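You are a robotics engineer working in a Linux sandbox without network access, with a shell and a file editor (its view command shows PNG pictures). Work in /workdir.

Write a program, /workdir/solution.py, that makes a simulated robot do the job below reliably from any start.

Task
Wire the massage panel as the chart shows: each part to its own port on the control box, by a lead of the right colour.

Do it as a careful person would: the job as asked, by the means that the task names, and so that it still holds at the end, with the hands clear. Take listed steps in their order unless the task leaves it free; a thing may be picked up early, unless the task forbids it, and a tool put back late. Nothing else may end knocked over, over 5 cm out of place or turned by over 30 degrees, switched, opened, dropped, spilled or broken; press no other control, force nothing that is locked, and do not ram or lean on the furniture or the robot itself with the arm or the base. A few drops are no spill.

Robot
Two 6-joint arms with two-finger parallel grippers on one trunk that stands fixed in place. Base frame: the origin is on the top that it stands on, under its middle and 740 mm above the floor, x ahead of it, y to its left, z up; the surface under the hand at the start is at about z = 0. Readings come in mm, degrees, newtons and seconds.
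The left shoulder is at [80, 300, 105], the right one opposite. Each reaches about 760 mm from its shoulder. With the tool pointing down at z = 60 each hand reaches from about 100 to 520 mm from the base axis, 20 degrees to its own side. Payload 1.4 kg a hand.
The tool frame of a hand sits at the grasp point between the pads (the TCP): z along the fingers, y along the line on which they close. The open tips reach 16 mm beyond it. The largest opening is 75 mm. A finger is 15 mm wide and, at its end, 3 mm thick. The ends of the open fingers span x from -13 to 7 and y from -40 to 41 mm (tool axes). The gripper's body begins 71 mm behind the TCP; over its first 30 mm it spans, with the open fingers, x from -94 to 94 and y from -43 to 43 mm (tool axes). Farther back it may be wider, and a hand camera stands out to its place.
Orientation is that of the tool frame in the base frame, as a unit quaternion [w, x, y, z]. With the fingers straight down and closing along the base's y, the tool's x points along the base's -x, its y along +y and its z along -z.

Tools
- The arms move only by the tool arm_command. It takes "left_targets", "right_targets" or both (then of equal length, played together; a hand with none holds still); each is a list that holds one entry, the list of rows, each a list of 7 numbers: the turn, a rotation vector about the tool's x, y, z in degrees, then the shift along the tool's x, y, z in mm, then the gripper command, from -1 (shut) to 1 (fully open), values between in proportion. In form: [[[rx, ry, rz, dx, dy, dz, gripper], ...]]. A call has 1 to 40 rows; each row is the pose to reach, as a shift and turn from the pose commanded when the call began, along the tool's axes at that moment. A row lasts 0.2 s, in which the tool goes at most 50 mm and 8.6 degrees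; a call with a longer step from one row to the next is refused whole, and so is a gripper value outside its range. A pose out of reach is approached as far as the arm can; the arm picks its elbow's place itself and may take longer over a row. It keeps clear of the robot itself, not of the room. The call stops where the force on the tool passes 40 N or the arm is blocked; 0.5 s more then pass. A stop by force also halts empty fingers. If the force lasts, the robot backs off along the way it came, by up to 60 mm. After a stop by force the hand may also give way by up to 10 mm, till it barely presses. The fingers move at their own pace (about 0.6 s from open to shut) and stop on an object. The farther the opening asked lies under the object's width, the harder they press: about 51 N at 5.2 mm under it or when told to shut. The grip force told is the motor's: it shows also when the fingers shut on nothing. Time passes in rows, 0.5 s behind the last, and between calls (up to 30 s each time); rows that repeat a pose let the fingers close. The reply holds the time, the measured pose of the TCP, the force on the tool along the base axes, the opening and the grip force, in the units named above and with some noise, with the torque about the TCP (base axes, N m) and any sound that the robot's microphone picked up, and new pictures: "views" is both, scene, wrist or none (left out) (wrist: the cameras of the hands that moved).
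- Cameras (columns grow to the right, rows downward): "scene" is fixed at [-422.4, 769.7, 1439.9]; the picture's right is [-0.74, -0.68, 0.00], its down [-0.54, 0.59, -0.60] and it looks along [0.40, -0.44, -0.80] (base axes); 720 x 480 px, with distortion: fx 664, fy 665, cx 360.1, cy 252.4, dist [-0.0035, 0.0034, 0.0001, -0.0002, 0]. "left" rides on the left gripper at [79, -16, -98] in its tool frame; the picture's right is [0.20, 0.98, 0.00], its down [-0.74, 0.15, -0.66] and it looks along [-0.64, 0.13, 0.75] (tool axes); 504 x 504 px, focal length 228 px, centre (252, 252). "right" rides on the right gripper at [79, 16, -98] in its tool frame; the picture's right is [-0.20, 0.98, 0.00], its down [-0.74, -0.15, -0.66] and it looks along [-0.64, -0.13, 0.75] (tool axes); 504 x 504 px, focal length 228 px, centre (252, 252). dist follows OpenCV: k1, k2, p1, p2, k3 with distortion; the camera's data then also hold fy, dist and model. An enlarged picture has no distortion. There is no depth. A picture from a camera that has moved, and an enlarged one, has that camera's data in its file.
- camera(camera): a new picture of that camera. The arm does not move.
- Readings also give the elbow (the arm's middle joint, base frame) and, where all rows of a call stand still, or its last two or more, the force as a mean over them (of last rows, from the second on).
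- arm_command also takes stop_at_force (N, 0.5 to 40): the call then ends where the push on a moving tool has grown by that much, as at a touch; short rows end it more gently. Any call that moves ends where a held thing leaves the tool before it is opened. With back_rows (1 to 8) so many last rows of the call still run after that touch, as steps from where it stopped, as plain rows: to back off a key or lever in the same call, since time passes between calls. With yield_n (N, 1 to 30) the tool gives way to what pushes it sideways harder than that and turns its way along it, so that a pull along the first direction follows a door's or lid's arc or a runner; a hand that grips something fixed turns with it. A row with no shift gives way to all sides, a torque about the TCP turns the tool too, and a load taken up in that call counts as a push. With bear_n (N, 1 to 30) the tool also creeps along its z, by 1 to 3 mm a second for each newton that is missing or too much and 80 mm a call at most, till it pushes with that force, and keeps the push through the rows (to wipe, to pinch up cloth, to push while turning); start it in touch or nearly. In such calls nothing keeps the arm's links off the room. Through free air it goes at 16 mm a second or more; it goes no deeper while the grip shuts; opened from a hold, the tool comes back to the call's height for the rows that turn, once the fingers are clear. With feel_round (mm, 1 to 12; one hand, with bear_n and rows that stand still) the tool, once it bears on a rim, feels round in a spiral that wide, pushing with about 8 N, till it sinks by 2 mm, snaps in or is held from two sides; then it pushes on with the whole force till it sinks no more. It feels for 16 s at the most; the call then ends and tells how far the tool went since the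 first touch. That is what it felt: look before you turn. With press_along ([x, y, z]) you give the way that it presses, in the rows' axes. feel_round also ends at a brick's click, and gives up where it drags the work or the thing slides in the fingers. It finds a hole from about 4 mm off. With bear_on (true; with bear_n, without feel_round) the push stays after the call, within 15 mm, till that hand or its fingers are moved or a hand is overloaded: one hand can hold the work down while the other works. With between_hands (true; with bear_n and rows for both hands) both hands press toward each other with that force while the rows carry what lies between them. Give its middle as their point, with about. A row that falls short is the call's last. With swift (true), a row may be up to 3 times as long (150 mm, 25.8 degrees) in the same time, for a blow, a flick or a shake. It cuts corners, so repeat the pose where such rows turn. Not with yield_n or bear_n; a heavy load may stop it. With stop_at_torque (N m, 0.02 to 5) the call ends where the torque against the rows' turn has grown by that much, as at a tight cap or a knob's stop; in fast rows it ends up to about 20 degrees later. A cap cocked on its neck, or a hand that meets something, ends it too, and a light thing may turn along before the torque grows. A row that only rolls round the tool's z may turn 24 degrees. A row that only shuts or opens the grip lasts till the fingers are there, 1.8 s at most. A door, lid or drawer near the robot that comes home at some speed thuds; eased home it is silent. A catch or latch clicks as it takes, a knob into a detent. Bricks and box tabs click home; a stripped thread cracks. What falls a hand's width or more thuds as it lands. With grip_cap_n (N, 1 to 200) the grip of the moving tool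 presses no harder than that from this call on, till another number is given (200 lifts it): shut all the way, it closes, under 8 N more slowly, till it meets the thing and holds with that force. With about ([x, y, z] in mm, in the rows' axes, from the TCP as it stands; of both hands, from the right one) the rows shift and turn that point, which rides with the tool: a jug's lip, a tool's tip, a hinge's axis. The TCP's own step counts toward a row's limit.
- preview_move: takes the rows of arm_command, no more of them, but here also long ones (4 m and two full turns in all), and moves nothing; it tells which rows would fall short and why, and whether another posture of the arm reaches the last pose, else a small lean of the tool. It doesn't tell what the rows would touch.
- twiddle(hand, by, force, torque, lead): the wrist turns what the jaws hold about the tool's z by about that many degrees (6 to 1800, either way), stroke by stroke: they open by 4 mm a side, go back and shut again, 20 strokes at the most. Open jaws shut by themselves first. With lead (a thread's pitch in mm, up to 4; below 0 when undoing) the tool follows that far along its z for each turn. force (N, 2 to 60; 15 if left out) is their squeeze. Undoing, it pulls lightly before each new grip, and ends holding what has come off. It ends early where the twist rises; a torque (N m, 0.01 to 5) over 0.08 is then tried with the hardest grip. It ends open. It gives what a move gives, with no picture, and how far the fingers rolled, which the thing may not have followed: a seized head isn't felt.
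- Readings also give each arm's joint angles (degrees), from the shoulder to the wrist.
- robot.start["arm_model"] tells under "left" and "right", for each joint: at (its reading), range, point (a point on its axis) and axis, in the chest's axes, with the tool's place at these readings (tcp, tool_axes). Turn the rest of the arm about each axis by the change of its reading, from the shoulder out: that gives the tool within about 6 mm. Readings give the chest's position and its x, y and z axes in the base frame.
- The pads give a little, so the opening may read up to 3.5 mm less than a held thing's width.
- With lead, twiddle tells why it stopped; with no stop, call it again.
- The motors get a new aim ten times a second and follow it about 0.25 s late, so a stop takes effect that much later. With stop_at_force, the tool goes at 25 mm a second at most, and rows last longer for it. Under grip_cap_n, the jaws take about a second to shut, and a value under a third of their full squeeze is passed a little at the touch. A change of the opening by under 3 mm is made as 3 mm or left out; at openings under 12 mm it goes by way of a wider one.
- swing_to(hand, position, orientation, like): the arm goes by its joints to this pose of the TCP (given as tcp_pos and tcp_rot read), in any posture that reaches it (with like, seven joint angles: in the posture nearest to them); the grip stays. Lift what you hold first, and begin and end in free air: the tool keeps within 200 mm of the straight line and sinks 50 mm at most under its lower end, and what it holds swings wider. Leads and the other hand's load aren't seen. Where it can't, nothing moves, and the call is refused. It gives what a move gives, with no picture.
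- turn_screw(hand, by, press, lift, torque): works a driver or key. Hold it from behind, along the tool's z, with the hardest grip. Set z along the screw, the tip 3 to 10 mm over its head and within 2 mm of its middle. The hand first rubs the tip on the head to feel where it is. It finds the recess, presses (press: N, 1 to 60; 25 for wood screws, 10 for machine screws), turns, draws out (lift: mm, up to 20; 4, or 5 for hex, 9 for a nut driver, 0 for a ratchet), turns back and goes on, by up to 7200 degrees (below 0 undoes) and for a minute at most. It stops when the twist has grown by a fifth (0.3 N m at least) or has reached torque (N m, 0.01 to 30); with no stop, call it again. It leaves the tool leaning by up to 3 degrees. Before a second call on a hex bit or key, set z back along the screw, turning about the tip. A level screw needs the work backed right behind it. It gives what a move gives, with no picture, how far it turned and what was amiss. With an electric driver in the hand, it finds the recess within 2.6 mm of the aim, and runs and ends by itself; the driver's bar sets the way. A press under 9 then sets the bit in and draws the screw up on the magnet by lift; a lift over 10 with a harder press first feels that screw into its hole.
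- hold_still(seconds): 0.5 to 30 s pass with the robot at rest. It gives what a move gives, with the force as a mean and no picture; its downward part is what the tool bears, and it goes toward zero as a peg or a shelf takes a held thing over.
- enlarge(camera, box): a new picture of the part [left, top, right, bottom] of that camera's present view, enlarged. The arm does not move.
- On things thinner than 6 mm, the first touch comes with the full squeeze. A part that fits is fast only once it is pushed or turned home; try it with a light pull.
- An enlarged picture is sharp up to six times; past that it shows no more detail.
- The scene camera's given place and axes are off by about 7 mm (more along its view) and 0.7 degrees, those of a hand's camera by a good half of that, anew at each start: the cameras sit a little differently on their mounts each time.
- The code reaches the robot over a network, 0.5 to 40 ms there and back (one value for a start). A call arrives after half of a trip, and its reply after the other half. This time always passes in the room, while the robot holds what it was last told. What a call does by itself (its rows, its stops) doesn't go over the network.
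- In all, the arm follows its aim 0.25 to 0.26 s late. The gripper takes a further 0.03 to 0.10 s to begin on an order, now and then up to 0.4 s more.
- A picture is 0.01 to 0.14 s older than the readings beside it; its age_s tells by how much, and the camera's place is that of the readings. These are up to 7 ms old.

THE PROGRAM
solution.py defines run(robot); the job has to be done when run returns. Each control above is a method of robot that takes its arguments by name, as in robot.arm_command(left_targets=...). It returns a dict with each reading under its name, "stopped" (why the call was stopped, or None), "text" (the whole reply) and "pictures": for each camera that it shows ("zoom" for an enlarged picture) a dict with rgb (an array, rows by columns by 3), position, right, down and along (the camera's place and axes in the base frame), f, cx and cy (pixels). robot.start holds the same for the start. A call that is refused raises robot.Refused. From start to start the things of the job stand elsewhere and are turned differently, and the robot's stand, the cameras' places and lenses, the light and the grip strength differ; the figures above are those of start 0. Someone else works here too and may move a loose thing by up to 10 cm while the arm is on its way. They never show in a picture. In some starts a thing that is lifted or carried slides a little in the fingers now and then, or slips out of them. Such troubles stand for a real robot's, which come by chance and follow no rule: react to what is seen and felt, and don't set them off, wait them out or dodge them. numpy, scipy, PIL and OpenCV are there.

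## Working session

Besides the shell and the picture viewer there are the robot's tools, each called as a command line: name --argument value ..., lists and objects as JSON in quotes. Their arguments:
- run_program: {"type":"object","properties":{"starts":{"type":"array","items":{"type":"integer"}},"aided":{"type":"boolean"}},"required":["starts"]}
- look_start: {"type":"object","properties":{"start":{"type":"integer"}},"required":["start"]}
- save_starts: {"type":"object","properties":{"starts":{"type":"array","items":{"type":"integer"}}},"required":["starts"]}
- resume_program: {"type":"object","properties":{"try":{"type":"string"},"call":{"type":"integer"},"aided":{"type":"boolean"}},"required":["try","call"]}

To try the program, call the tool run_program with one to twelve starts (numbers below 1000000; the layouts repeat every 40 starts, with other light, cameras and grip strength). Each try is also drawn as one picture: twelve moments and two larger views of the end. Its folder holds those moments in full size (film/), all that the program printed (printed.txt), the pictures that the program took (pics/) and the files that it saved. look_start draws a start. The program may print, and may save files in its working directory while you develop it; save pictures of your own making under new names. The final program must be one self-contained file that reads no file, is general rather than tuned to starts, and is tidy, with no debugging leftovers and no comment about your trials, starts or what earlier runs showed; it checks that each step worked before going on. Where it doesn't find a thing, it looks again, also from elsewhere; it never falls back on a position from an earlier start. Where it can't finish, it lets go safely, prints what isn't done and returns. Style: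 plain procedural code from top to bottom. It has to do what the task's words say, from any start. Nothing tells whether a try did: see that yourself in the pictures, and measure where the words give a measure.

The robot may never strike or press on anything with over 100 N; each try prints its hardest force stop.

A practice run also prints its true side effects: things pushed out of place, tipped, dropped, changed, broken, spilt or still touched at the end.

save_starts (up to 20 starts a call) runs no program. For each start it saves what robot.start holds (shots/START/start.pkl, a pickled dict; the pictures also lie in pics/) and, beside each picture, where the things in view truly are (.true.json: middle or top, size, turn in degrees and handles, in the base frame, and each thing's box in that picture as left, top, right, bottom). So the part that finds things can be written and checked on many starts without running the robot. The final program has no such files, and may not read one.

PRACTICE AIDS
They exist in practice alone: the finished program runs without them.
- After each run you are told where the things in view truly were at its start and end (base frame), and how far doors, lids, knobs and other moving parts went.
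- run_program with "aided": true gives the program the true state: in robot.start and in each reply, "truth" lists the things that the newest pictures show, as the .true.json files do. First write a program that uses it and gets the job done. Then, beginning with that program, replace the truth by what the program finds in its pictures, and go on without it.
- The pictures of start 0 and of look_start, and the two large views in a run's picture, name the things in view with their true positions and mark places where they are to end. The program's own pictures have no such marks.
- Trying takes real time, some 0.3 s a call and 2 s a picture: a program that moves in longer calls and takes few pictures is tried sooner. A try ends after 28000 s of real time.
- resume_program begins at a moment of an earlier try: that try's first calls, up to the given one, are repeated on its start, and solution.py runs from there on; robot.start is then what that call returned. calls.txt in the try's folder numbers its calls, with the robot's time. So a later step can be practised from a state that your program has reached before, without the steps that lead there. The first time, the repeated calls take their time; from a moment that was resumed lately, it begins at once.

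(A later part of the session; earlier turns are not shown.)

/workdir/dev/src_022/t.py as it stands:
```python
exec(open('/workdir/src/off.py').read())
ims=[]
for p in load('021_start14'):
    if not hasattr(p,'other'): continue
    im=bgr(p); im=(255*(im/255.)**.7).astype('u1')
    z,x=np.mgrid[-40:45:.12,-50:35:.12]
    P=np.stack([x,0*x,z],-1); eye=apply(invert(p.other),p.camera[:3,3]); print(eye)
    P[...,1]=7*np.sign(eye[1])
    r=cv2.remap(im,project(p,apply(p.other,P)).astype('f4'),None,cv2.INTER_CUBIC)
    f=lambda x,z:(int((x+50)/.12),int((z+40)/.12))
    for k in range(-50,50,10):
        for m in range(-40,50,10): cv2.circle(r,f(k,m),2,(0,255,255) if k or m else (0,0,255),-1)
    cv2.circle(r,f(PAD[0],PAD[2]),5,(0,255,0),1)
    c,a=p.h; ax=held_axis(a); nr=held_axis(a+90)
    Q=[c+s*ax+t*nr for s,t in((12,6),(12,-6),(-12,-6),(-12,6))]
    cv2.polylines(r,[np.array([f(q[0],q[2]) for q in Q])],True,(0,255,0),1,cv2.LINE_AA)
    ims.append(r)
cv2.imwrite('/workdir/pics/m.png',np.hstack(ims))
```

```bash
cd /workdir; cat src/p4.py; cat src/dbg.py
```

```text
# ---------------------------------------------------------------- planning

def spare(job, arm, point, azimuth, tilt, room=8):
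    """True if the arm can stand there, and a little higher, with room around the hand."""
    T = hand_pose(point, azimuth, tilt)
    higher = hand_pose(point + 18 * UP, azimuth, tilt)
    return min(reach(arm, T), reach(arm, higher)) > 2 and clearance(job, T) > room


def grip_point(plug):
    return plug.centre - 7 * plug_axis(plug.azimuth, plug.pitch)


def plan_pick(job, arm, plug, azimuth):
    """The tilt at which the arm can take the plug with its camera toward `azimuth`, or None."""
    liked = -15 + .7 * max(plug.pitch, 0)
    for tilt in sorted(range(-25, 30, 5), key=lambda tilt: abs(tilt - liked)):
        if spare(job, arm, grip_point(plug) + 2 * UP, azimuth, tilt):
            return tilt
    return None


def plan_insertion(job, arm, socket, liked):
    """(cost, azimuth, tilt) for plugging in, the camera as nearly toward `liked` as it can be."""
    options = sorted((abs(swing) + 3 * (tilt - 17), liked + swing, tilt)
                     for swing in range(-170, 180, 10) for tilt in range(17, 42, 4))
    return next((o for o in options if spare(job, arm, socket + 16 * UP, o[1], o[2], 15)), None)


def plan_wall(job, arm, walls, tilt):
    """The first of the (point, azimuth) walls at which the arm can stand a plug upright."""
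    for point, azimuth in walls:
        inward = heading(azimuth)
        if (spare(job, arm, point + 6 * inward + 12 * UP, azimuth, tilt)
                and spare(job, arm, point - 28 * inward + 10 * UP, azimuth, max(tilt, 30))):
            return point, azimuth
    return None


def box_walls(side):
    return [(np.array([-7, 66 * side, SOCKET_TOP]), -90 * side + swing)
            for swing in (0, 10, -10, 20, -20, 28, -28)]


def motor_walls(port, socket, azimuth):
    """Places on the motors' sides within the lead's reach, the handiest first."""
    walls = [(motor - MOTOR_RADIUS * heading(a), a) for motor in MOTORS for a in range(0, 360, 15)]
    return sorted((wall for wall in walls if span(wall[0], port) < 190),
                  key=lambda wall: span(wall[0], socket) + .5 * abs(wrap(wall[1] - azimuth))
                  + .5 * abs(wrap(wall[1] - azimuth_of(wall[0] - port))))


def plan_second_end(job, plug, port, socket):
    """How to bring the free end of a lead that is in `port` to the part's socket."""
    plans = []
    for arm in job.arms:
        pick = plan_pick(job, arm, plug, plug.azimuth)
        fitting = pick is not None and plan_insertion(job, arm, socket, azimuth_of(socket - port))
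        wall = fitting and plan_wall(job, arm, motor_walls(port, socket, plug.azimuth), fitting[2])
        if wall:
            plans.append(SimpleNamespace(arm=arm, pick=pick, wall=wall, azimuth=fitting[1], tilt=fitting[2],
                                         cost=.5 * fitting[0] + 2 * max(pick, 0)))
    return min(plans, key=lambda plan: plan.cost, default=None)


def ways_to_start(job, port, socket):
    """For each arm and each side that the free end may be laid to: how to plug into the port."""
    ways = []
    for side in (-1, 1):
        spot = at_height(port + [0, 200 * side, 0], 15)
        then = plan_second_end(job, SimpleNamespace(centre=spot, azimuth=90 * side, pitch=15), port, socket)
        for arm in job.arms:
            fitting = then and plan_insertion(job, arm, port, -90 * side)
            wall = fitting and plan_wall(job, arm, box_walls(side), fitting[2])
            if wall:
                ways.append(SimpleNamespace(arm=arm, side=side, spot=spot, wall=wall, azimuth=fitting[1],
                                            tilt=fitting[2], cost=fitting[0] + then.cost + .5 * span(spot, socket)))
    return sorted(ways, key=lambda way: way.cost)


# ---------------------------------------------------------------- looking for plugs

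def look_for(job, colour, place, pitch=0, radius=150, azimuth=None):
    """Look at a place from the nearest arm, and list the plugs of that colour lying there."""
    arm = min(job.arms, key=lambda arm: span(base_of(arm), place))
    take_turn(job, arm)
    if azimuth is None:
        azimuth = azimuth_of(base_of(arm) - place)
    if abs(reading(arm, "finger_gap") - 28) > 4:
        set_gap(arm, 28)
    for tilt in range(-20, 45, 5):
        point = viewing_point(arm, place, 280, azimuth, tilt)
        if reach(arm, hand_pose(point, azimuth, tilt)) > 2:
            break
    travel(arm, point, azimuth, tilt)
    return find_plugs(arm, take_picture(arm, place, 1.4), colour, place, radius, pitch)


# ---------------------------------------------------------------- handling a plug

def holding(arm):
    return 8.5 < reading(arm, "finger_gap") < 14


def pick(job, arm, plug, colour, tilt):
    """Look at the plug from close by, take it by its body and lift it."""
    take_turn(job, arm)
    set_gap(arm, 28)
    for glance in range(3):
        above = grip_point(plug) - 10 * heading(plug.azimuth) + 40 * UP
        (glide if glance else travel)(arm, *([(above, plug.azimuth, tilt)] if glance else (above, plug.azimuth, tilt)))
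        seen = find_plugs(arm, take_picture(arm, plug.centre, 2.5), colour, plug.centre, 45, plug.pitch)
        seen = [p for p in seen if span(p.centre, plug.centre) < 25]
        if not seen:
            return None
        before, plug = plug, min(seen, key=lambda p: span(p.centre, plug.centre))
        if span(before.centre, plug.centre) < 10 and abs(wrap(before.azimuth - plug.azimuth)) < 15:
            break
    point = grip_point(plug)
    note('pick',plug,tilt)
    glide(arm, (point + 22 * UP, plug.azimuth, tilt))
    settle(arm, hand_pose(point + 7 * UP, plug.azimuth, tilt), 1)
    move(arm, hand_pose(point - 2.5 * UP, plug.azimuth, tilt), step=5)
    point[2] = stance(arm)[0][2] + 1.2
    note('  probe',stance(arm)[0]-grip_point(plug),reading(arm,'wrist_force'))
    move(arm, hand_pose(point, plug.azimuth, tilt))
    squeeze(arm)
    note('  gap',reading(arm,'finger_gap'),reading(arm,'finger_force'))
    gripped = holding(arm)
    if not gripped:
        set_gap(arm, 28)
    glide(arm, (point + 45 * UP - 10 * heading(plug.azimuth), plug.azimuth, tilt), step=15)
    return see_held_plug(arm, colour, 90 - plug.pitch + tilt, 5) if gripped and holding(arm) else None


def wall_approach(held, wall, tilt):
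    """The stance in which the held plug's pin points at the wall from just in front of it."""
    point, azimuth = wall
    tip = point - 7 * heading(azimuth) - 15 * UP
    return apply(hand_pose(tip, azimuth, tilt, held.tip), PAD), azimuth, tilt


def stand_upright(arm, held, wall, tilt):
    """Draw the pin up a wall under a light grip, pushing on till the plug has swung upright."""
    point, azimuth = wall
    inward = heading(azimuth)
    start = wall_approach(held, wall, tilt)[0]
    glide(arm, (start + 35 * UP, azimuth, tilt), (start, azimuth, tilt), step=15)
    squeeze(arm, 3)
    note('  light',reading(arm,'finger_gap'),reading(arm,'finger_force'))
    move(arm, hand_pose(start + 13 * inward, azimuth, tilt), step=5)
    push, lean = 2.0, 20.0
    for _ in range(7):
        height = (held.ahead + nose(held.colour)) * np.cos(np.radians(lean / 2)) - 9
        move(arm, hand_pose(point + push * inward + height * UP, azimuth, tilt), step=3)
        note('  push',push,stance(arm)[0]-point,reading(arm,'wrist_force'),reading(arm,'finger_force'))
        held = see_held_plug(arm, held.colour, tilt + lean / 2, 10, False)
        lean = held.angle - tilt
        if lean < 4:
            break
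        push += min(.3 * lean + .5, 7)
    squeeze(arm)
    away = point - 16 * inward + height * UP
    move(arm, hand_pose(away, azimuth, tilt), hand_pose(away + 35 * UP, azimuth, tilt), step=10)
    return see_held_plug(arm, held.colour, held.angle, 5) if holding(arm) else None


def insert(arm, held, socket, azimuth):
    """Bring the pin to the socket along the camera's line of sight, feel it in and push it home."""
    travel(arm, apply(hand_pose(socket + 9 * UP, azimuth, held.angle, held.tip), PAD), azimuth, held.angle, 108)
    for attempt in range(3):
        settle(arm, hand_pose(socket + 9 * UP, azimuth, held.angle, held.tip), 1.5)
        held = see_held_plug(arm, held.colour, held.angle, 4)
        holes = [h for h in find_holes(held.picture, socket, (50, 50)) if span(h, socket) < 12]
        hole = holes[0] if holes else socket
        note('  hole',len(holes),hole-socket)
        sight = unit(apply(held.picture.tool, held.tip) - held.picture.camera[:3, 3])
        settle(arm, hand_pose(hole - 7 * sight, azimuth, held.angle, held.tip))
        t0=apply(tool_now(arm),held.tip)-(hole - 7 * sight)
        move(arm, hand_pose(hole + 3 * sight, azimuth, held.angle, held.tip), step=2)
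        note('  at',t0,apply(tool_now(arm),held.tip)-hole,reading(arm,'wrist_force'))
        take_picture(arm,socket,4)
        send_rows(arm, [[0] * 6] * 2, bear_n=28, feel_round=3, press_along=held_axis(held.angle).tolist())
        forget_aim(arm)
        note('  feel',apply(tool_now(arm),held.tip)-hole,reading(arm,'wrist_force'),[l for l in arm.reply['text'].split('\n') if not l.startswith(('left','right','chest'))])
        if "snap" in arm.reply["text"]:
            return True
        take_picture(arm,socket,4)
    return False


def let_go(arm):
    """Open the fingers and draw them straight up along the lead."""
    set_gap(arm, 23)
    point, azimuth, tilt = stance(arm)
    glide(arm, (point + 40 * UP, azimuth, tilt), step=12)
    glide(arm, (at_height(point, SAFE_HEIGHT), azimuth, tilt), step=20)


# ---------------------------------------------------------------- the job

HOMES = {"red": [(-170, 290)], "blue": [(-170, -290)], "yellow": [(-190, 140), (-190, -140)],
         "grey": [(-170, 290), (-170, -290)]}


def first_end(job, colour, port, socket):
    ways = ways_to_start(job, port, socket)
    note('ways',[(w.arm.name,w.side,w.azimuth,w.tilt,int(w.cost)) for w in ways])
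    for way in ways:
        for home in sorted(HOMES[colour], key=lambda home: span(home, base_of(way.arm))):
            if span(home, base_of(way.arm)) > 480:
                continue
            plugs = look_for(job, colour, at_height(home, 6))
            for plug in sorted(plugs, key=lambda plug: abs(plug.centre[1])):
                tilt = plan_pick(job, way.arm, plug, plug.azimuth)
                if tilt is None:
                    continue
                arm = way.arm
                held = pick(job, arm, plug, colour, tilt)
                if not held:
                    return None
                point, azimuth, tilt = wall_approach(held, way.wall, way.tilt)
                here = stance(arm)
                outside = point + [0, 40 * way.side, 0]
                glide(arm, (at_height(here[0], 290), here[1], 20), (at_height(outside, 290), azimuth, 20), step=25)
                peek(arm,outside)
                glide(arm, (at_height(outside, 150), azimuth, tilt), (point + 50 * UP, azimuth, tilt), step=20)
                peek(arm,outside)
                held = see_held_plug(arm, colour, held.angle, 8) if holding(arm) else None
                held = held and stand_upright(arm, held, way.wall, way.tilt)
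                if held and insert(arm, held, port, way.azimuth):
                    job.seated.append(port)
                    peek(arm,outside)
                    let_go(arm)
                    peek(arm,outside)
                    return way.spot
                return None


def second_end(job, colour, port, socket, spot):
    plugs = look_for(job, colour, spot, 15, 110, azimuth_of(spot - port))
    note('free',plugs)
    if not plugs:
        return False
    plug = min(plugs, key=lambda plug: span(plug.centre, spot))
    plan = plan_second_end(job, plug, port, socket)
    if not plan:
        return False
    arm = plan.arm
    note('plan',arm.name,plan.pick,plan.wall,plan.azimuth,plan.tilt)
    held = pick(job, arm, plug, colour, plan.pick)
    if not held:
        return False
    point, azimuth, tilt = wall_approach(held, plan.wall, plan.tilt)
    travel(arm, point + 45 * UP, azimuth, tilt, 85)
    held = stand_upright(arm, held, plan.wall, plan.tilt)
    if held and insert(arm, held, socket, plan.azimuth):
        job.seated.append(socket)
        let_go(arm)
        peek(arm,socket)
        return True
    return False


def wire(job):
    for name, (colour, port, socket) in WIRING.items():
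        port, socket = at_height(port, SOCKET_TOP), at_height(socket, SOCKET_TOP)
        if not any(span(port, s) < 1 for s in job.seated):
            checkpoint(job,name)
            job.spot = first_end(job, colour, port, socket)
            if job.spot is None:
                return
        if not any(span(socket, s) < 1 for s in job.seated):
            checkpoint(job,name+' second')
            if not second_end(job, colour, port, socket, job.spot):
                return


def run(robot):
    arms = [new_arm(robot, name) for name in ("left", "right")]
    job = SimpleNamespace(arms=arms, busy=arms[1], seated=[])
    if not find_panel(job):
        print("Not done: the panel was not found.")
        return
    for arm in arms:
        calibrate(job, arm)
    job.arms = [arm for arm in arms if arm.calibrated]
    wire(job)


# ---- development only
import pickle, sys, copy
np.set_printoptions(precision=1, suppress=True, linewidth=170, legacy='1.25')
LOG=[]; TRUTH=[None]; CALLS=[0]; ROBOT=[None]
class Spy:
    def __init__(s,r): s.r=r; s.start=r.start; s.Refused=r.Refused; ROBOT[0]=s
    def __getattr__(s,n):
        f=getattr(s.r,n)
        def g(**k):
            o=f(**k); CALLS[0]+=1
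            if o.get('pictures'): TRUTH[0]=o.get('truth')
            if o.get('stopped'): note('STOP',o['stopped'])
            if 'heard' in o['text'] and 'feel_round' not in k: note([l for l in o['text'].split('\n') if 'heard' in l])
            return o
        return g
NOTES=open('notes.txt','w')
def fmt(a):
    if isinstance(a,SimpleNamespace): return '{'+' '.join(f'{k}={fmt(v)}' for k,v in vars(a).items() if k not in('picture','arm','colour','tip'))+'}'
    if isinstance(a,(list,tuple)): return '['+' '.join(fmt(v) for v in a)+']'
    if isinstance(a,np.ndarray): return '('+' '.join('%.1f'%v for v in a.ravel())+')'
    if isinstance(a,(float,np.floating)): return '%.2f'%a if abs(a)<1.5 else '%.1f'%a
    return str(a)
def note(*a): print(CALLS[0],*map(fmt,a),file=NOTES,flush=True)
_tp=take_picture
def take_picture(arm,*a,**k):
    p=_tp(arm,*a,**k); q=SimpleNamespace(**{x:y for x,y in vars(p).items() if x!='rgb'})
    q.truth=[t for t in TRUTH[0] or [] if 'plug' in t['name']]; q.error=arm.error.copy(); q.arm=arm.name; q.mount=arm.mount; q.table=arm.table; q.call=CALLS[0]; q.gap=reading(arm,'finger_gap')
    q.tag=sys._getframe(1).f_code.co_name; q.by=sys._getframe(2).f_code.co_name; LOG.append(q); pickle.dump(LOG,open('log.pkl','wb'))
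    return p
_sh=see_held_plug
def see_held_plug(arm,colour,angle,*a):
    h=_sh(arm,colour,angle,*a); LOG[-1].held=(colour,angle,h.centre,h.angle); LOG[-1].by=sys._getframe(1).f_code.co_name; pickle.dump(LOG,open('log.pkl','wb'))
    C=np.mean([a.error[6:9] for a in JOB[0].arms],0)*[1,1,0]; P=apply(h.picture.tool,h.centre)
    t=[t for t in LOG[-1].truth if np.linalg.norm(t['centre']+C-P)<25]
    note('  held',h,'tilt %.1f'%np.degrees(np.arccos(-(h.picture.tool[:3,:3]@held_axis(h.angle))[2])),[x.get('tilt') for x in t]); return h
_fp=find_plugs
def find_plugs(arm,picture,colour,middle,radius,pitch):
    o=_fp(arm,picture,colour,middle,radius,pitch); LOG[-1].found=(colour,middle,radius,pitch,o); pickle.dump(LOG,open('log.pkl','wb')); return o
JOB=[None]; PEEK=[]
def peek(arm,P):
    if not PEEKING: return
    if not PEEK: PEEK.append(ROBOT[0].camera(camera='scene')['pictures']['scene'])
    s=PEEK[0]; d=np.array([0,P[1]*.6,110])-arm.error[6:9]-s['position']; z=d@s['along']; u=s['cx']+s['f']*(d@s['right'])/z; v=s['cy']+s['f']*(d@s['down'])/z; h=260*s['f']/z
    ROBOT[0].enlarge(camera='scene',box=[int(max(0,u-h*1.3)),int(max(0,v-h)),int(min(720,u+h*1.3)),int(min(480,v+h))]); SCENES.append(CALLS[0]); pickle.dump(SCENES,open('scenes.pkl','wb'))
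SCENES=[]
def checkpoint(job,name):
    JOB[0]=job; note('=====',name)
    every=list({id(a):a for a in job.arms+[job.busy]}.values())
    for a in every: a.robot=None; a.reply={k:v for k,v in a.reply.items() if k not in('pictures','truth')}; a.lens=dict(a.lens)
    pickle.dump(job,open(f'job{CALLS[0]}.pkl','wb'))
    for a in every: a.robot=ROBOT[0]
_run=run
def run(robot):
    robot=Spy(robot)
    if not RESUME: return _run(robot)
    job=pickle.load(open(f'/workdir/runs/{RESUME[0]}/job{RESUME[1]}.pkl','rb')); CALLS[0]=RESUME[1]
    for a in job.arms+[job.busy]: a.robot=robot
    wire(job)
```

```bash
cd /workdir; cat src/off.py src/t.py src/lay.py src/v.py; cat runs/022_start14/notes.txt; ls runs/022_start14 shots | head -80
```

```text
import sys,glob,pickle,os
sys.path.insert(0,'/workdir/dev')
from mont import mont
for _f in ('p1','p2','p3','p4'):
    if os.path.exists(f'/workdir/src/{_f}.py'): exec(compile(open(f'/workdir/src/{_f}.py').read(),_f,'exec'))
def note(*a): pass
np.set_printoptions(precision=2, suppress=True, linewidth=170)
def files(run):
    import json
    fs=sorted((f for f in glob.glob(f'/workdir/runs/{run}/pics/*.png') if '/000_' not in f),key=lambda f:int(f.split('/')[-1].split('_')[0]))
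    scene=[f for f in fs if 'scene' in f or cv2.imread(f).shape[:2]!=(504,504)]
    return [f for f in fs if f not in scene],[f for f in scene if 'zoom' in f]
def load(run):
    L=pickle.load(open(f'/workdir/runs/{run}/log.pkl','rb')); fs=files(run)[0][-len(L):]
    assert len(fs)==len(L),(len(fs),len(L))
    for p,f in zip(L,fs): p.file=f
    return L
def px(p):
    p.rgb=cv2.imread(p.file)[...,::-1].astype('f4'); return p
def bgr(p): return np.ascontiguousarray((255*(px(p).rgb[...,::-1]/255)**.8).astype('u1'))
def fake(p): return SimpleNamespace(name=p.arm,reply={p.arm+'_finger_gap':p.gap},table=getattr(p,'table',None),mount=p.mount,error=p.error)
def draw(im,p,colour,c,axis,col=(0,255,0)):
    n=unit(np.cross(axis,c-p.camera[:3,3])); r=PINS[colour][1]; t=nose(colour)
    h=[(t,r*.6),(t-2,r),(12,r),(12,6),(-12,6),(-12,3.6),(-20,2.5)]
    P=[c+s*axis+u*n for s,u in h]+[c+s*axis-u*n for s,u in h[::-1]]
    cv2.polylines(im,[(project(p,np.array(P))*16).astype('i4')],True,col,1,cv2.LINE_AA,4)
exec(open('/workdir/src/off.py').read())
import time
def note(*a): print(*[np.round(x,1).tolist() if not isinstance(x,str) else x for x in a])
L=load('022_start14'); ims=[]; prev=None
for p in L:
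    if p.by=='insert':
        sock={79:(-25,-36),129:(95,0)}.get(p.call,(-25,0)); print(p.call,socket_in_view(px(p),at_height(sock,36))-at_height(sock,36))
    if p.tag=='learn_from_panel': print(p.call,len(find_holes(px(p),(0,0),(320,420))),camera_from_sockets(p,find_holes(p,(0,0),(320,420)))[1],end='; ')
    if hasattr(p,'found'):
        c,m,r,pi,_=p.found; im=bgr(p); t0=time.time()
        F=find_plugs(fake(p),p,c,m,r,(5,25,50) if pi>5 else (0,)); G=find_plugs(fake(p),p,'grey',m,r,(5,25,50) if pi>5 else (0,))
        print(p.call,'%.1fs'%(time.time()-t0),[(q.colour,q.centre.round(1).tolist(),round(q.azimuth),round(q.pitch),round(q.fit,2)) for q in F+G])
        if prev is not None and F and span(prev.centre,F[0].centre)<30:
            q=triangulate(prev,F[0]); print('    tri',q.centre,q.azimuth,q.pitch)
        prev=F[0] if F else None
        for q in F+G: draw(im,p,q.colour,q.centre,plug_axis(q.azimuth,q.pitch))
        ims.append(im)
mont(ims,'/workdir/pics/m.png',4,380)
exec(open('/workdir/src/off.py').read())
import json,re
def layout(s):
    T={}
    for f in glob.glob(f'/workdir/shots/{s}/pics/*.true.json'):
        d=json.load(open(f)); d=d if isinstance(d,list) else d.get('things',d)
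        for t in d:
            c=t.get('centre') or t.get('middle')
            if 'plug' in t['name'] or 'lead' in t['name']: T[(t['name'].split()[0],t['name'].split()[1],c[0],c[1])]=t
    L=[k for k in T if k[1]=='lead']; g=[k for k in L if k[0]=='grey' and k[2] in(356,391)]
    ref=[k for k in g if any(abs(abs(k[3]-j[3])-440)<2 for j in g)] or g
    cy={253:33,288:68,218:-3,606:386}[[int(k[3]) for k in g if int(k[3]) in(253,288,218,606)][0]]; cx=416 if cy in(68,-3) else 381
    P=[k for k in T if k[1]=='plug']; out=[]
    for l in L:
        ps=[p for p in P if p[0]==l[0] and abs(span(p[2:],l[2:])-144)<4]
        best=None
        for p in ps:
            q=2*np.array(l[2:])-p[2:]
            e=min([span(q,r[2:]) for r in P if r[0]==l[0]]+[6])
            if best is None or e<best[0]: best=(e,np.array(p[2:],float),q)
        if best: out.append((l[0],[SimpleNamespace(centre=np.r_[a-[cx,cy],6],azimuth=azimuth_of(a-b)%360,pitch=0) for a,b in(best[1:],best[:0:-1])]))
    return (cx,cy),out
def fakejob(c):
    arms=[SimpleNamespace(name=n,side=s,error=np.r_[np.zeros(6),-c[0],-c[1],np.zeros(7)]) for n,s in(('left',1),('right',-1))]
    return SimpleNamespace(arms=[a for a in arms if span(base_of(a),(0,0))<600],seated=[])
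if __name__=='__main__':
    seen=set()
    for s in range(30):
        c,L=layout(s); job=fakejob(c)
        if c not in seen:
            seen.add(c); print('PANEL',c)
            for name,(col,port,sock) in WIRING.items():
                print('  ',name,[(w.arm.name[0],w.side,w.azimuth,w.tilt,int(w.cost)) for w in ways_to_start(job,at_height(port,36),at_height(sock,36))])
        print(s,c,' | '.join(col[0]+':'+','.join(f"({p.centre[0]:.0f},{p.centre[1]:.0f})@{p.azimuth:.0f}"+''.join(a.name[0].upper()+str(plan_pick(job,a,p,p.azimuth)) for a in job.arms if plan_pick(job,a,p,p.azimuth) is not None) for p in ps if p.centre[0]<-20) for col,ps in L))
exec(open('/workdir/src/off.py').read())
# v.py RUN from to cols size [tags]  |  v.py RUN scene from to cols size
run=sys.argv[1]; ims=[]
if sys.argv[2]=='scene':
    a,b,cols,size=map(int,sys.argv[3:7]); S=pickle.load(open(f'/workdir/runs/{run}/scenes.pkl','rb'))
    for c,f in zip(S,files(run)[1][-len(S):]):
        if a<=c<=b:
            im=cv2.imread(f); im=(255*(im/255.)**.8).astype('u1'); im=cv2.resize(im,(size,int(size*.77)),interpolation=cv2.INTER_AREA); cv2.putText(im,str(c),(4,18),0,.6,(0,255,255),2); ims.append(im)
else:
    a,b,cols,size=map(int,sys.argv[2:6])
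    for p in load(run):
        if not a<=p.call<=b or (sys.argv[6:] and p.tag not in sys.argv[6:]): continue
        im=bgr(p)
        if hasattr(p,'held'): draw(im,p,p.held[0],apply(p.tool,p.held[2]),p.tool[:3,:3]@held_axis(p.held[3]))
        if hasattr(p,'found'):
            for q in p.found[4]: draw(im,p,p.found[0],q.centre,plug_axis(q.azimuth,q.pitch))
        im=cv2.resize(im,(size,size),interpolation=cv2.INTER_AREA); cv2.putText(im,f'{p.call} {p.by[:9]}',(4,16),0,.5,(0,255,255),1); ims.append(im)
while len(ims)%cols: ims.append(0*ims[0])
cv2.imwrite('/workdir/pics/m.png',np.vstack([np.hstack(ims[i:i+cols]) for i in range(0,len(ims),cols)]))
43 ===== HEAT
43 ways [[right 1 -90 17 141] [left 1 -130 17 181] [left -1 90 17 204] [right -1 120 17 234]]
50 pick {centre=(-172.1 258.9 7.0) azimuth=177.8 pitch=-7.2 fit=0.93} -15
53   probe (-0.3 0.3 -1.1) [-0.50 -0.10 3.8]
55   gap 11.1 52.8
57   held {centre=(3.8 0.0 12.6) angle=76.2 ahead=6.6 fit=2.7} tilt 91.2 [90]
64   held {centre=(3.6 0.0 12.3) angle=77.8 ahead=6.4 fit=2.6} tilt 60.6 [59]
66   light 11.8 6.4
68   push 2.0 (-1.4 7.3 18.5) [0.00 3.4 0.30] 5.3
69   held {centre=(-0.5 0.0 14.9) angle=31.0 ahead=4.8 fit=2.2} tilt 12.3 [17]
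70   push 6.7 (-3.5 2.3 17.9) [-0.80 3.3 -0.90] 5.5
71   held {centre=(-1.5 0.0 14.4) angle=21.0 ahead=4.0 fit=2.3} tilt 2.6 [7]
72   push 8.4 (-4.2 0.9 17.2) [-0.60 3.0 1.40] 5.9
73   held {centre=(-1.7 0.0 14.3) angle=19.0 ahead=3.8 fit=2.2} tilt 1.3 [4]
76   held {centre=(-1.8 0.0 14.3) angle=18.5 ahead=3.8 fit=2.7} tilt 1.6 [5]
79   held {centre=(-1.9 0.0 14.1) angle=18.1 ahead=3.6 fit=2.7} tilt 0.5 [4]
79   hole 1 (1.1 1.3 0.0)
83   at (0.2 -0.1 -0.5) (0.4 -1.1 0.9) [-1.30 -2.1 6.4]
85 STOP stopped in row 2 (left hand): it sank and bears again, or is held from two sides; the commanded pose is now the measured one
85   feel (-2.1 -1.7 -7.3) [-0.80 -0.10 2.9] [t: 114.7 the left tool went since the first touch: [-1.9, 0.6, -7.4] heard: snap stopped in row 2 (left hand): it sank and bears again, or is held from two sides; the commanded pose is now the measured one]
90 ===== HEAT second
94 free [{centre=(17.9 181.0 18.1) azimuth=105.4 pitch=11.7 fit=0.78}]
94 plan left -5 [(80.0 122.0 36.0) 90] 96.7 17
103 pick {centre=(21.8 187.3 17.8) azimuth=97.5 pitch=50.8 fit=0.77} -5
108   probe (-0.1 0.1 -0.4) [-0.90 0.30 0.40]
110   gap 11.1 53.0
112   held {centre=(1.7 0.0 17.6) angle=34.2 ahead=8.2 fit=2.9} tilt 39.2 [41]
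115   light 11.5 5.7
117   push 2.0 (1.0 -6.9 19.0) [-1.7 -2.0 -1.30] 5.8
118   held {centre=(1.2 0.0 17.9) angle=30.0 ahead=8.2 fit=2.4} tilt 10.9 [14]
119   push 6.4 (1.7 -4.7 20.3) [0.40 -2.8 1.20] 6.3
120   held {centre=(0.9 0.0 18.2) angle=27.5 ahead=8.4 fit=2.4} tilt 7.8 [10]
121   push 10.1 (1.5 1.0 21.0) [-0.70 -1.20 -0.80] 4.6
122   held {centre=(-0.5 0.0 18.7) angle=17.2 ahead=8.4 fit=2.4} tilt 2.1 [1]
125   held {centre=(-0.6 0.0 18.7) angle=16.2 ahead=8.4 fit=2.9} tilt 1.2 [1]
129   held {centre=(-0.6 0.0 18.7) angle=16.2 ahead=8.4 fit=2.7} tilt 0.3 [3]
129   hole 1 (0.3 0.3 0.0)
133   at (0.0 0.4 1.1) (0.5 -2.0 -0.1) [-1.30 1.00 0.20]
135 STOP stopped in row 2 (left hand): it sank and bears again, or is held from two sides; the commanded pose is now the measured one
135   feel (-1.0 -0.6 -8.5) [-2.7 1.7 0.40] [t: 184.4 the left tool went since the first touch: [-1.1, 0.2, -8.1] heard: snap stopped in row 2 (left hand): it sank and bears again, or is held from two sides; the commanded pose is now the measured one]
139 ===== HAND
139 ways [[right 1 -90 17 88] [left 1 -110 17 108] [left -1 90 17 125] [right -1 170 17 205]]
147 pick {centre=(-171.0 -258.6 6.7) azimuth=180.7 pitch=-5.5 fit=0.91} -15
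150   probe (0.4 -0.6 -1.9) [2.1 0.10 6.5]
152   gap 11.1 52.6
154   held {centre=(3.9 0.0 12.9) angle=73.5 ahead=6.8 fit=2.5} tilt 88.2 []
160   held {centre=(4.0 0.0 12.5) angle=76.7 ahead=6.8 fit=2.7} tilt 52.6 []
162   light 11.8 6.9
164   push 2.0 (-0.0 5.0 23.4) [-1.9 -1.40 0.30] 5.2
165   held {centre=(-0.9 0.0 15.9) angle=22.0 ahead=5.6 fit=2.2} tilt 3.3 []
166   push 4.0 (0.8 3.5 23.9) [1.20 2.9 1.20] 4.5
167   held {centre=(-1.1 0.0 15.7) angle=20.5 ahead=5.4 fit=2.2} tilt 1.7 []
170   held {centre=(-1.1 0.0 15.7) angle=20.0 ahead=5.4 fit=2.6} tilt 3.0 []
173   held {centre=(-1.2 0.0 15.8) angle=19.6 ahead=5.4 fit=2.8} tilt 0.7 []
173   hole 0 (0.0 0.0 0.0)
176   at (-0.3 -0.5 -0.3) (-0.0 -0.2 0.4) [-1.5 -2.3 2.9]
178   feel (2.0 -1.3 -0.2) [-3.6 -2.5 6.5] [t: 253.8 the right tool went since the first touch: [0.7, 0.5, 0.0]]
183   held {centre=(-1.1 0.0 15.7) angle=20.0 ahead=5.4 fit=2.8} tilt 0.3 []
183   hole 0 (0.0 0.0 0.0)
187   at (-0.1 0.4 -0.3) (-0.0 -0.3 1.0) [1.00 -0.70 6.4]
189   feel (1.8 -1.2 0.1) [-3.0 -3.7 6.8] [t: 276.5 the right tool went since the first touch: [0.5, 0.4, 0.0]]
193   held {centre=(-1.1 0.0 15.7) angle=20.0 ahead=5.4 fit=2.2} tilt 0.6 []
193   hole 0 (0.0 0.0 0.0)
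197   at (-0.1 0.1 0.3) (0.2 -0.2 1.1) [-0.80 -1.40 1.5]
199   feel (1.4 -1.2 -0.6) [-2.3 -2.7 6.8] [t: 298.9 the right tool went since the first touch: [0.4, 0.2, 0.0]]
runs/022_start14:
calls.txt
film
film.png
job139.pkl
job43.pkl
job90.pkl
log.pkl
notes.txt
pics
printed.txt
scenes.pkl
solution.py

shots:
0
1
10
11
12
13
14
15
16
17
18
19
2
20
21
22
23
24
25
26
27
28
29
3
4
5
6
7
8
9
```

```bash
cd /workdir; python3 src/v.py 022_start14 44 200 5 300; cp pics/m.png pics/m1.png; python3 src/v.py 022_start14 scene 44 200 4 380; python3 src/lay.py
```

```text
PANEL (381, 33)
   HEAT [('r', 1, -90, 17, 136), ('l', 1, -120, 17, 166), ('l', -1, 90, 17, 204), ('r', -1, 120, 17, 234)]
   HAND [('r', 1, -90, 17, 88), ('l', 1, -110, 17, 108), ('l', -1, 90, 17, 125), ('r', -1, 130, 17, 165)]
   BATT [('l', -1, 90, 17, 72), ('r', -1, 150, 17, 132), ('r', 1, -90, 17, 143), ('l', 1, -110, 17, 163)]
   M2 [('l', -1, 90, 17, 39), ('r', -1, 150, 17, 99), ('r', 1, -90, 17, 272), ('l', 1, -110, 17, 292)]
   M1 [('r', 1, -90, 17, 71), ('l', 1, -100, 17, 81), ('l', -1, 90, 17, 268), ('r', -1, 180, 17, 358)]
   M3 [('r', 1, -90, 17, 49), ('l', 1, -120, 17, 79), ('l', -1, 90, 17, 239), ('r', -1, 140, 17, 289)]
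   M4 [('l', -1, 90, 17, 68), ('r', -1, 120, 17, 98), ('r', 1, -90, 17, 170), ('l', 1, -140, 17, 220)]
0 (381, 33) g:(-169,220)@180L-15 | g:(-169,-220)@180L20R-15 | g:(-204,297)@190L-15 | g:(-222,-329)@178R-15 | r:(-169,258)@180L-15 | b:(-145,-259)@178R-15
1 (381, 33) g:(-169,220)@180L-15 | g:(-169,-220)@180L20R-15 | g:(-86,308)@182L-15 | g:(-158,-288)@160R-15 | r:(-187,259)@179L-15
PANEL (416, 68)
   HEAT [('l', 1, -110, 17, 166), ('l', -1, 90, 17, 222)]
   HAND [('l', 1, -110, 17, 108), ('l', -1, 90, 17, 130)]
   BATT [('l', -1, 90, 17, 72), ('l', 1, -100, 17, 153)]
   M2 [('l', -1, 90, 17, 49), ('l', 1, -110, 17, 292)]
   M1 [('l', 1, -100, 17, 81)]
   M3 [('l', 1, -120, 17, 79), ('l', -1, 90, 17, 260)]
   M4 [('l', -1, 90, 17, 68), ('l', 1, -130, 17, 205)]
2 (416, 68) g:(-168,220)@180L-15 | g:(-169,-220)@180L5R-15 | g:(-211,310)@179L-15 | g:(-211,-326)@181R-15 | r:(-168,258)@180L-15 | b:(-168,-271)@183R-15
PANEL (416, -3)
   HEAT [('r', 1, -90, 17, 163), ('l', -1, 90, 17, 209), ('l', 1, -150, 17, 223), ('r', -1, 110, 17, 229)]
   HAND [('r', 1, -90, 17, 88), ('l', -1, 90, 17, 125), ('l', 1, -130, 17, 128), ('r', -1, 130, 17, 165)]
   BATT [('l', -1, 90, 17, 72), ('r', -1, 150, 17, 132), ('r', 1, -90, 17, 143), ('l', 1, -110, 17, 163)]
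   M2 [('l', -1, 90, 17, 44), ('r', -1, 150, 17, 104), ('r', 1, -90, 17, 294), ('l', 1, -140, 17, 344)]
   M1 [('r', 1, -90, 17, 71), ('l', 1, -120, 17, 101), ('l', -1, 90, 17, 263), ('r', -1, 170, 17, 343)]
   M3 [('r', 1, -90, 17, 49), ('l', 1, -150, 17, 109), ('l', -1, 90, 17, 232), ('r', -1, 130, 17, 272)]
   M4 [('l', -1, 100, 17, 78), ('r', -1, 120, 17, 98), ('r', 1, -90, 17, 196), ('l', 1, -180, 17, 286)]
3 (416, -3) g:(-169,222)@180L-15 | g:(-168,-220)@180R-15 | g:(-116,359)@167L-15 | g:(-186,-298)@178R-15 | r:(-168,259)@180L-15 | b:(-171,-258)@180R-15
4 (381, 33) g:(-169,220)@180L-15 | g:(-169,-220)@180L20R-15 | g:(-89,323)@178L-15 | g:(-188,-304)@181R-15 | r:(-198,259)@193L-15 | b:(-160,-267)@182R-15
5 (381, 33) g:(-169,220)@180L-15 | g:(-169,-220)@180L20R-15 | g:(-167,319)@174L-15 | g:(-215,-327)@184R-15 | r:(-192,238)@201L-15
6 (416, 68) g:(-168,220)@180L-15 | g:(-168,-220)@180L5R-15 | g:(-219,295)@181L-15 | g:(-178,-318)@176R-15 | r:(-168,258)@180L-15
7 (416, 68) g:(-168,220)@180L-15 | g:(-168,-220)@180L5R-15 | g:(-239,328)@182L-15 | g:(-140,-340)@192R-15 | r:(-168,258)@180L-15 | b:(-171,-258)@180R-15
8 (381, 33) g:(-169,220)@180L-15 | g:(-169,-220)@180L20R-15 | g:(-76,325)@182L-15 | g:(-207,-347)@187R-15 | r:(-187,262)@194L-15 | b:(-171,-258)@180R-15
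9 (416, 68) g:(-168,220)@180L-15 | g:(-168,-220)@180L5R-15 | g:(-171,321)@178L-15 | g:(-214,-280)@166L25R-15 | r:(-168,258)@180L-15 | b:(-156,-264)@176R-15
10 (381, 33) g:(-169,220)@180L-15 | g:(-169,-220)@180L20R-15 | g:(-212,334)@182L-15 | g:(-223,-300)@168R-15 | r:(-179,249)@183L-15 | b:(-184,-253)@178R-15
11 (381, 33) g:(-169,220)@180L-15 | g:(-169,-220)@180L20R-15 | g:(-137,308)@189L-15 | g:(-176,-293)@161R-15 | r:(-169,258)@180L-15 | b:(-185,-249)@178R-15
12 (381, 33) g:(-169,220)@180L-15 | g:(-169,-220)@180L20R-15 | g:(-129,361)@167L-15 | g:(-159,-337)@188R-15 | r:(-232,258)@195L-15
13 (381, 33) g:(-169,220)@180L-15 | g:(-169,-220)@180L20R-15 | g:(-226,362)@166L-15 | g:(-126,-302)@188R-15 | r:(-169,258)@180L-15 | b:(-206,-250)@172R-15
14 (381, 33) g:(-169,220)@180L-15 | g:(-169,-220)@180L20R-15 | g:(-146,354)@174L-15 | g:(-201,-287)@171R-15 | r:(-169,258)@180L-15
15 (416, 68) g:(-168,220)@180L-15 | g:(-168,-220)@180L5R-15 | g:(-240,278)@191L-15 | g:(-200,-333)@178R-15 | r:(-168,258)@180L-15
16 (381, 33) g:(-169,220)@180L-15 | g:(-169,-220)@180L20R-15 | g:(-203,266)@195L-15 | g:(-172,-343)@185R-15 | r:(-169,258)@180L-15 | b:(-196,-257)@160R-15
17 (381, 33) g:(-169,220)@180L-15 | g:(-169,-220)@180L20R-15 | g:(-126,308)@188L-15 | g:(-123,-316)@174R-15 | r:(-169,258)@180L-15 | b:(-171,-273)@182R-15
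18 (381, 33) g:(-169,220)@180L-15 | g:(-169,-220)@180L20R-15 | g:(-124,304)@192L-15 | g:(-184,-285)@167R-15 | r:(-169,258)@180L-15
PANEL (381, 386)
   HEAT [('l', -1, 90, 17, 167)]
   HAND [('l', -1, 90, 17, 125)]
   BATT [('l', -1, 90, 17, 72)]
   M2 [('l', -1, 90, 17, 44)]
   M1 [('l', -1, 90, 17, 187)]
   M3 [('l', -1, 90, 17, 186)]
   M4 [('l', -1, 90, 17, 68), ('l', 1, -90, 17, 155)]
19 (381, 386) g:(-169,220)@180L-15 | g:(-160,-227)@182L-15 | g:(-145,302)@175L-15 | g:(-88,-345)@192L-15 | r:(-169,258)@180L-15
20 (381, 33) g:(-169,220)@180L-15 | g:(-169,-220)@180L20R-15 | g:(-137,337)@167L-15 | g:(-214,-313)@176R-15 | r:(-169,258)@180L-15
21 (381, 33) g:(-169,220)@180L-15 | g:(-169,-220)@180L20R-15 | g:(-233,332)@178L-15 | g:(-183,-368)@190R-15 | r:(-185,250)@180L-15 | b:(-154,-260)@177R-15
22 (381, 33) g:(-169,220)@180L-15 | g:(-169,-220)@180L20R-15 | g:(-126,313)@172L-15 | g:(-233,-299)@171R-15 | r:(-169,258)@180L-15 | b:(-152,-264)@164R-15
23 (381, 386) g:(-169,220)@180L-15 | g:(-169,-220)@180L-15 | g:(-227,336)@173L-15 | g:(-258,-324)@178L-15 | r:(-181,264)@181L-15
24 (416, 68) g:(-168,220)@180L-15 | g:(-168,-220)@180L5R-15 | g:(-167,313)@178L-15 | g:(-128,-305)@188R-15 | r:(-168,258)@180L-15
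25 (416, 68) g:(-168,220)@180L-15 | g:(-168,-220)@180L5R-15 | g:(-239,302)@182L-15 | g:(-141,-322)@180R-15 | r:(-179,247)@184L-15
26 (381, 33) g:(-169,220)@180L-15 | g:(-169,-220)@180L20R-15 | g:(-137,313)@188L-15 | g:(-183,-340)@190R-15 | r:(-182,259)@181L-15
27 (381, 33) g:(-169,220)@180L-15 | g:(-169,-220)@180L20R-15 | g:(-170,307)@187L-15 | g:(-120,-301)@176R-15 | r:(-189,272)@177L-15 | b:(-183,-258)@181R-15
28 (381, 33) g:(-169,220)@180L-15 | g:(-169,-220)@180L20R-15 | g:(-132,353)@169L-15 | g:(-215,-344)@189R-15 | r:(-169,258)@180L-15 | b:(-166,-265)@182R-15
29 (381, 33) g:(-169,220)@180L-15 | g:(-169,-220)@180L20R-15 | g:(-235,298)@190L-15 | g:(-213,-275)@169R-15 | r:(-182,259)@180L-15 | b:(-160,-240)@173R-15
```

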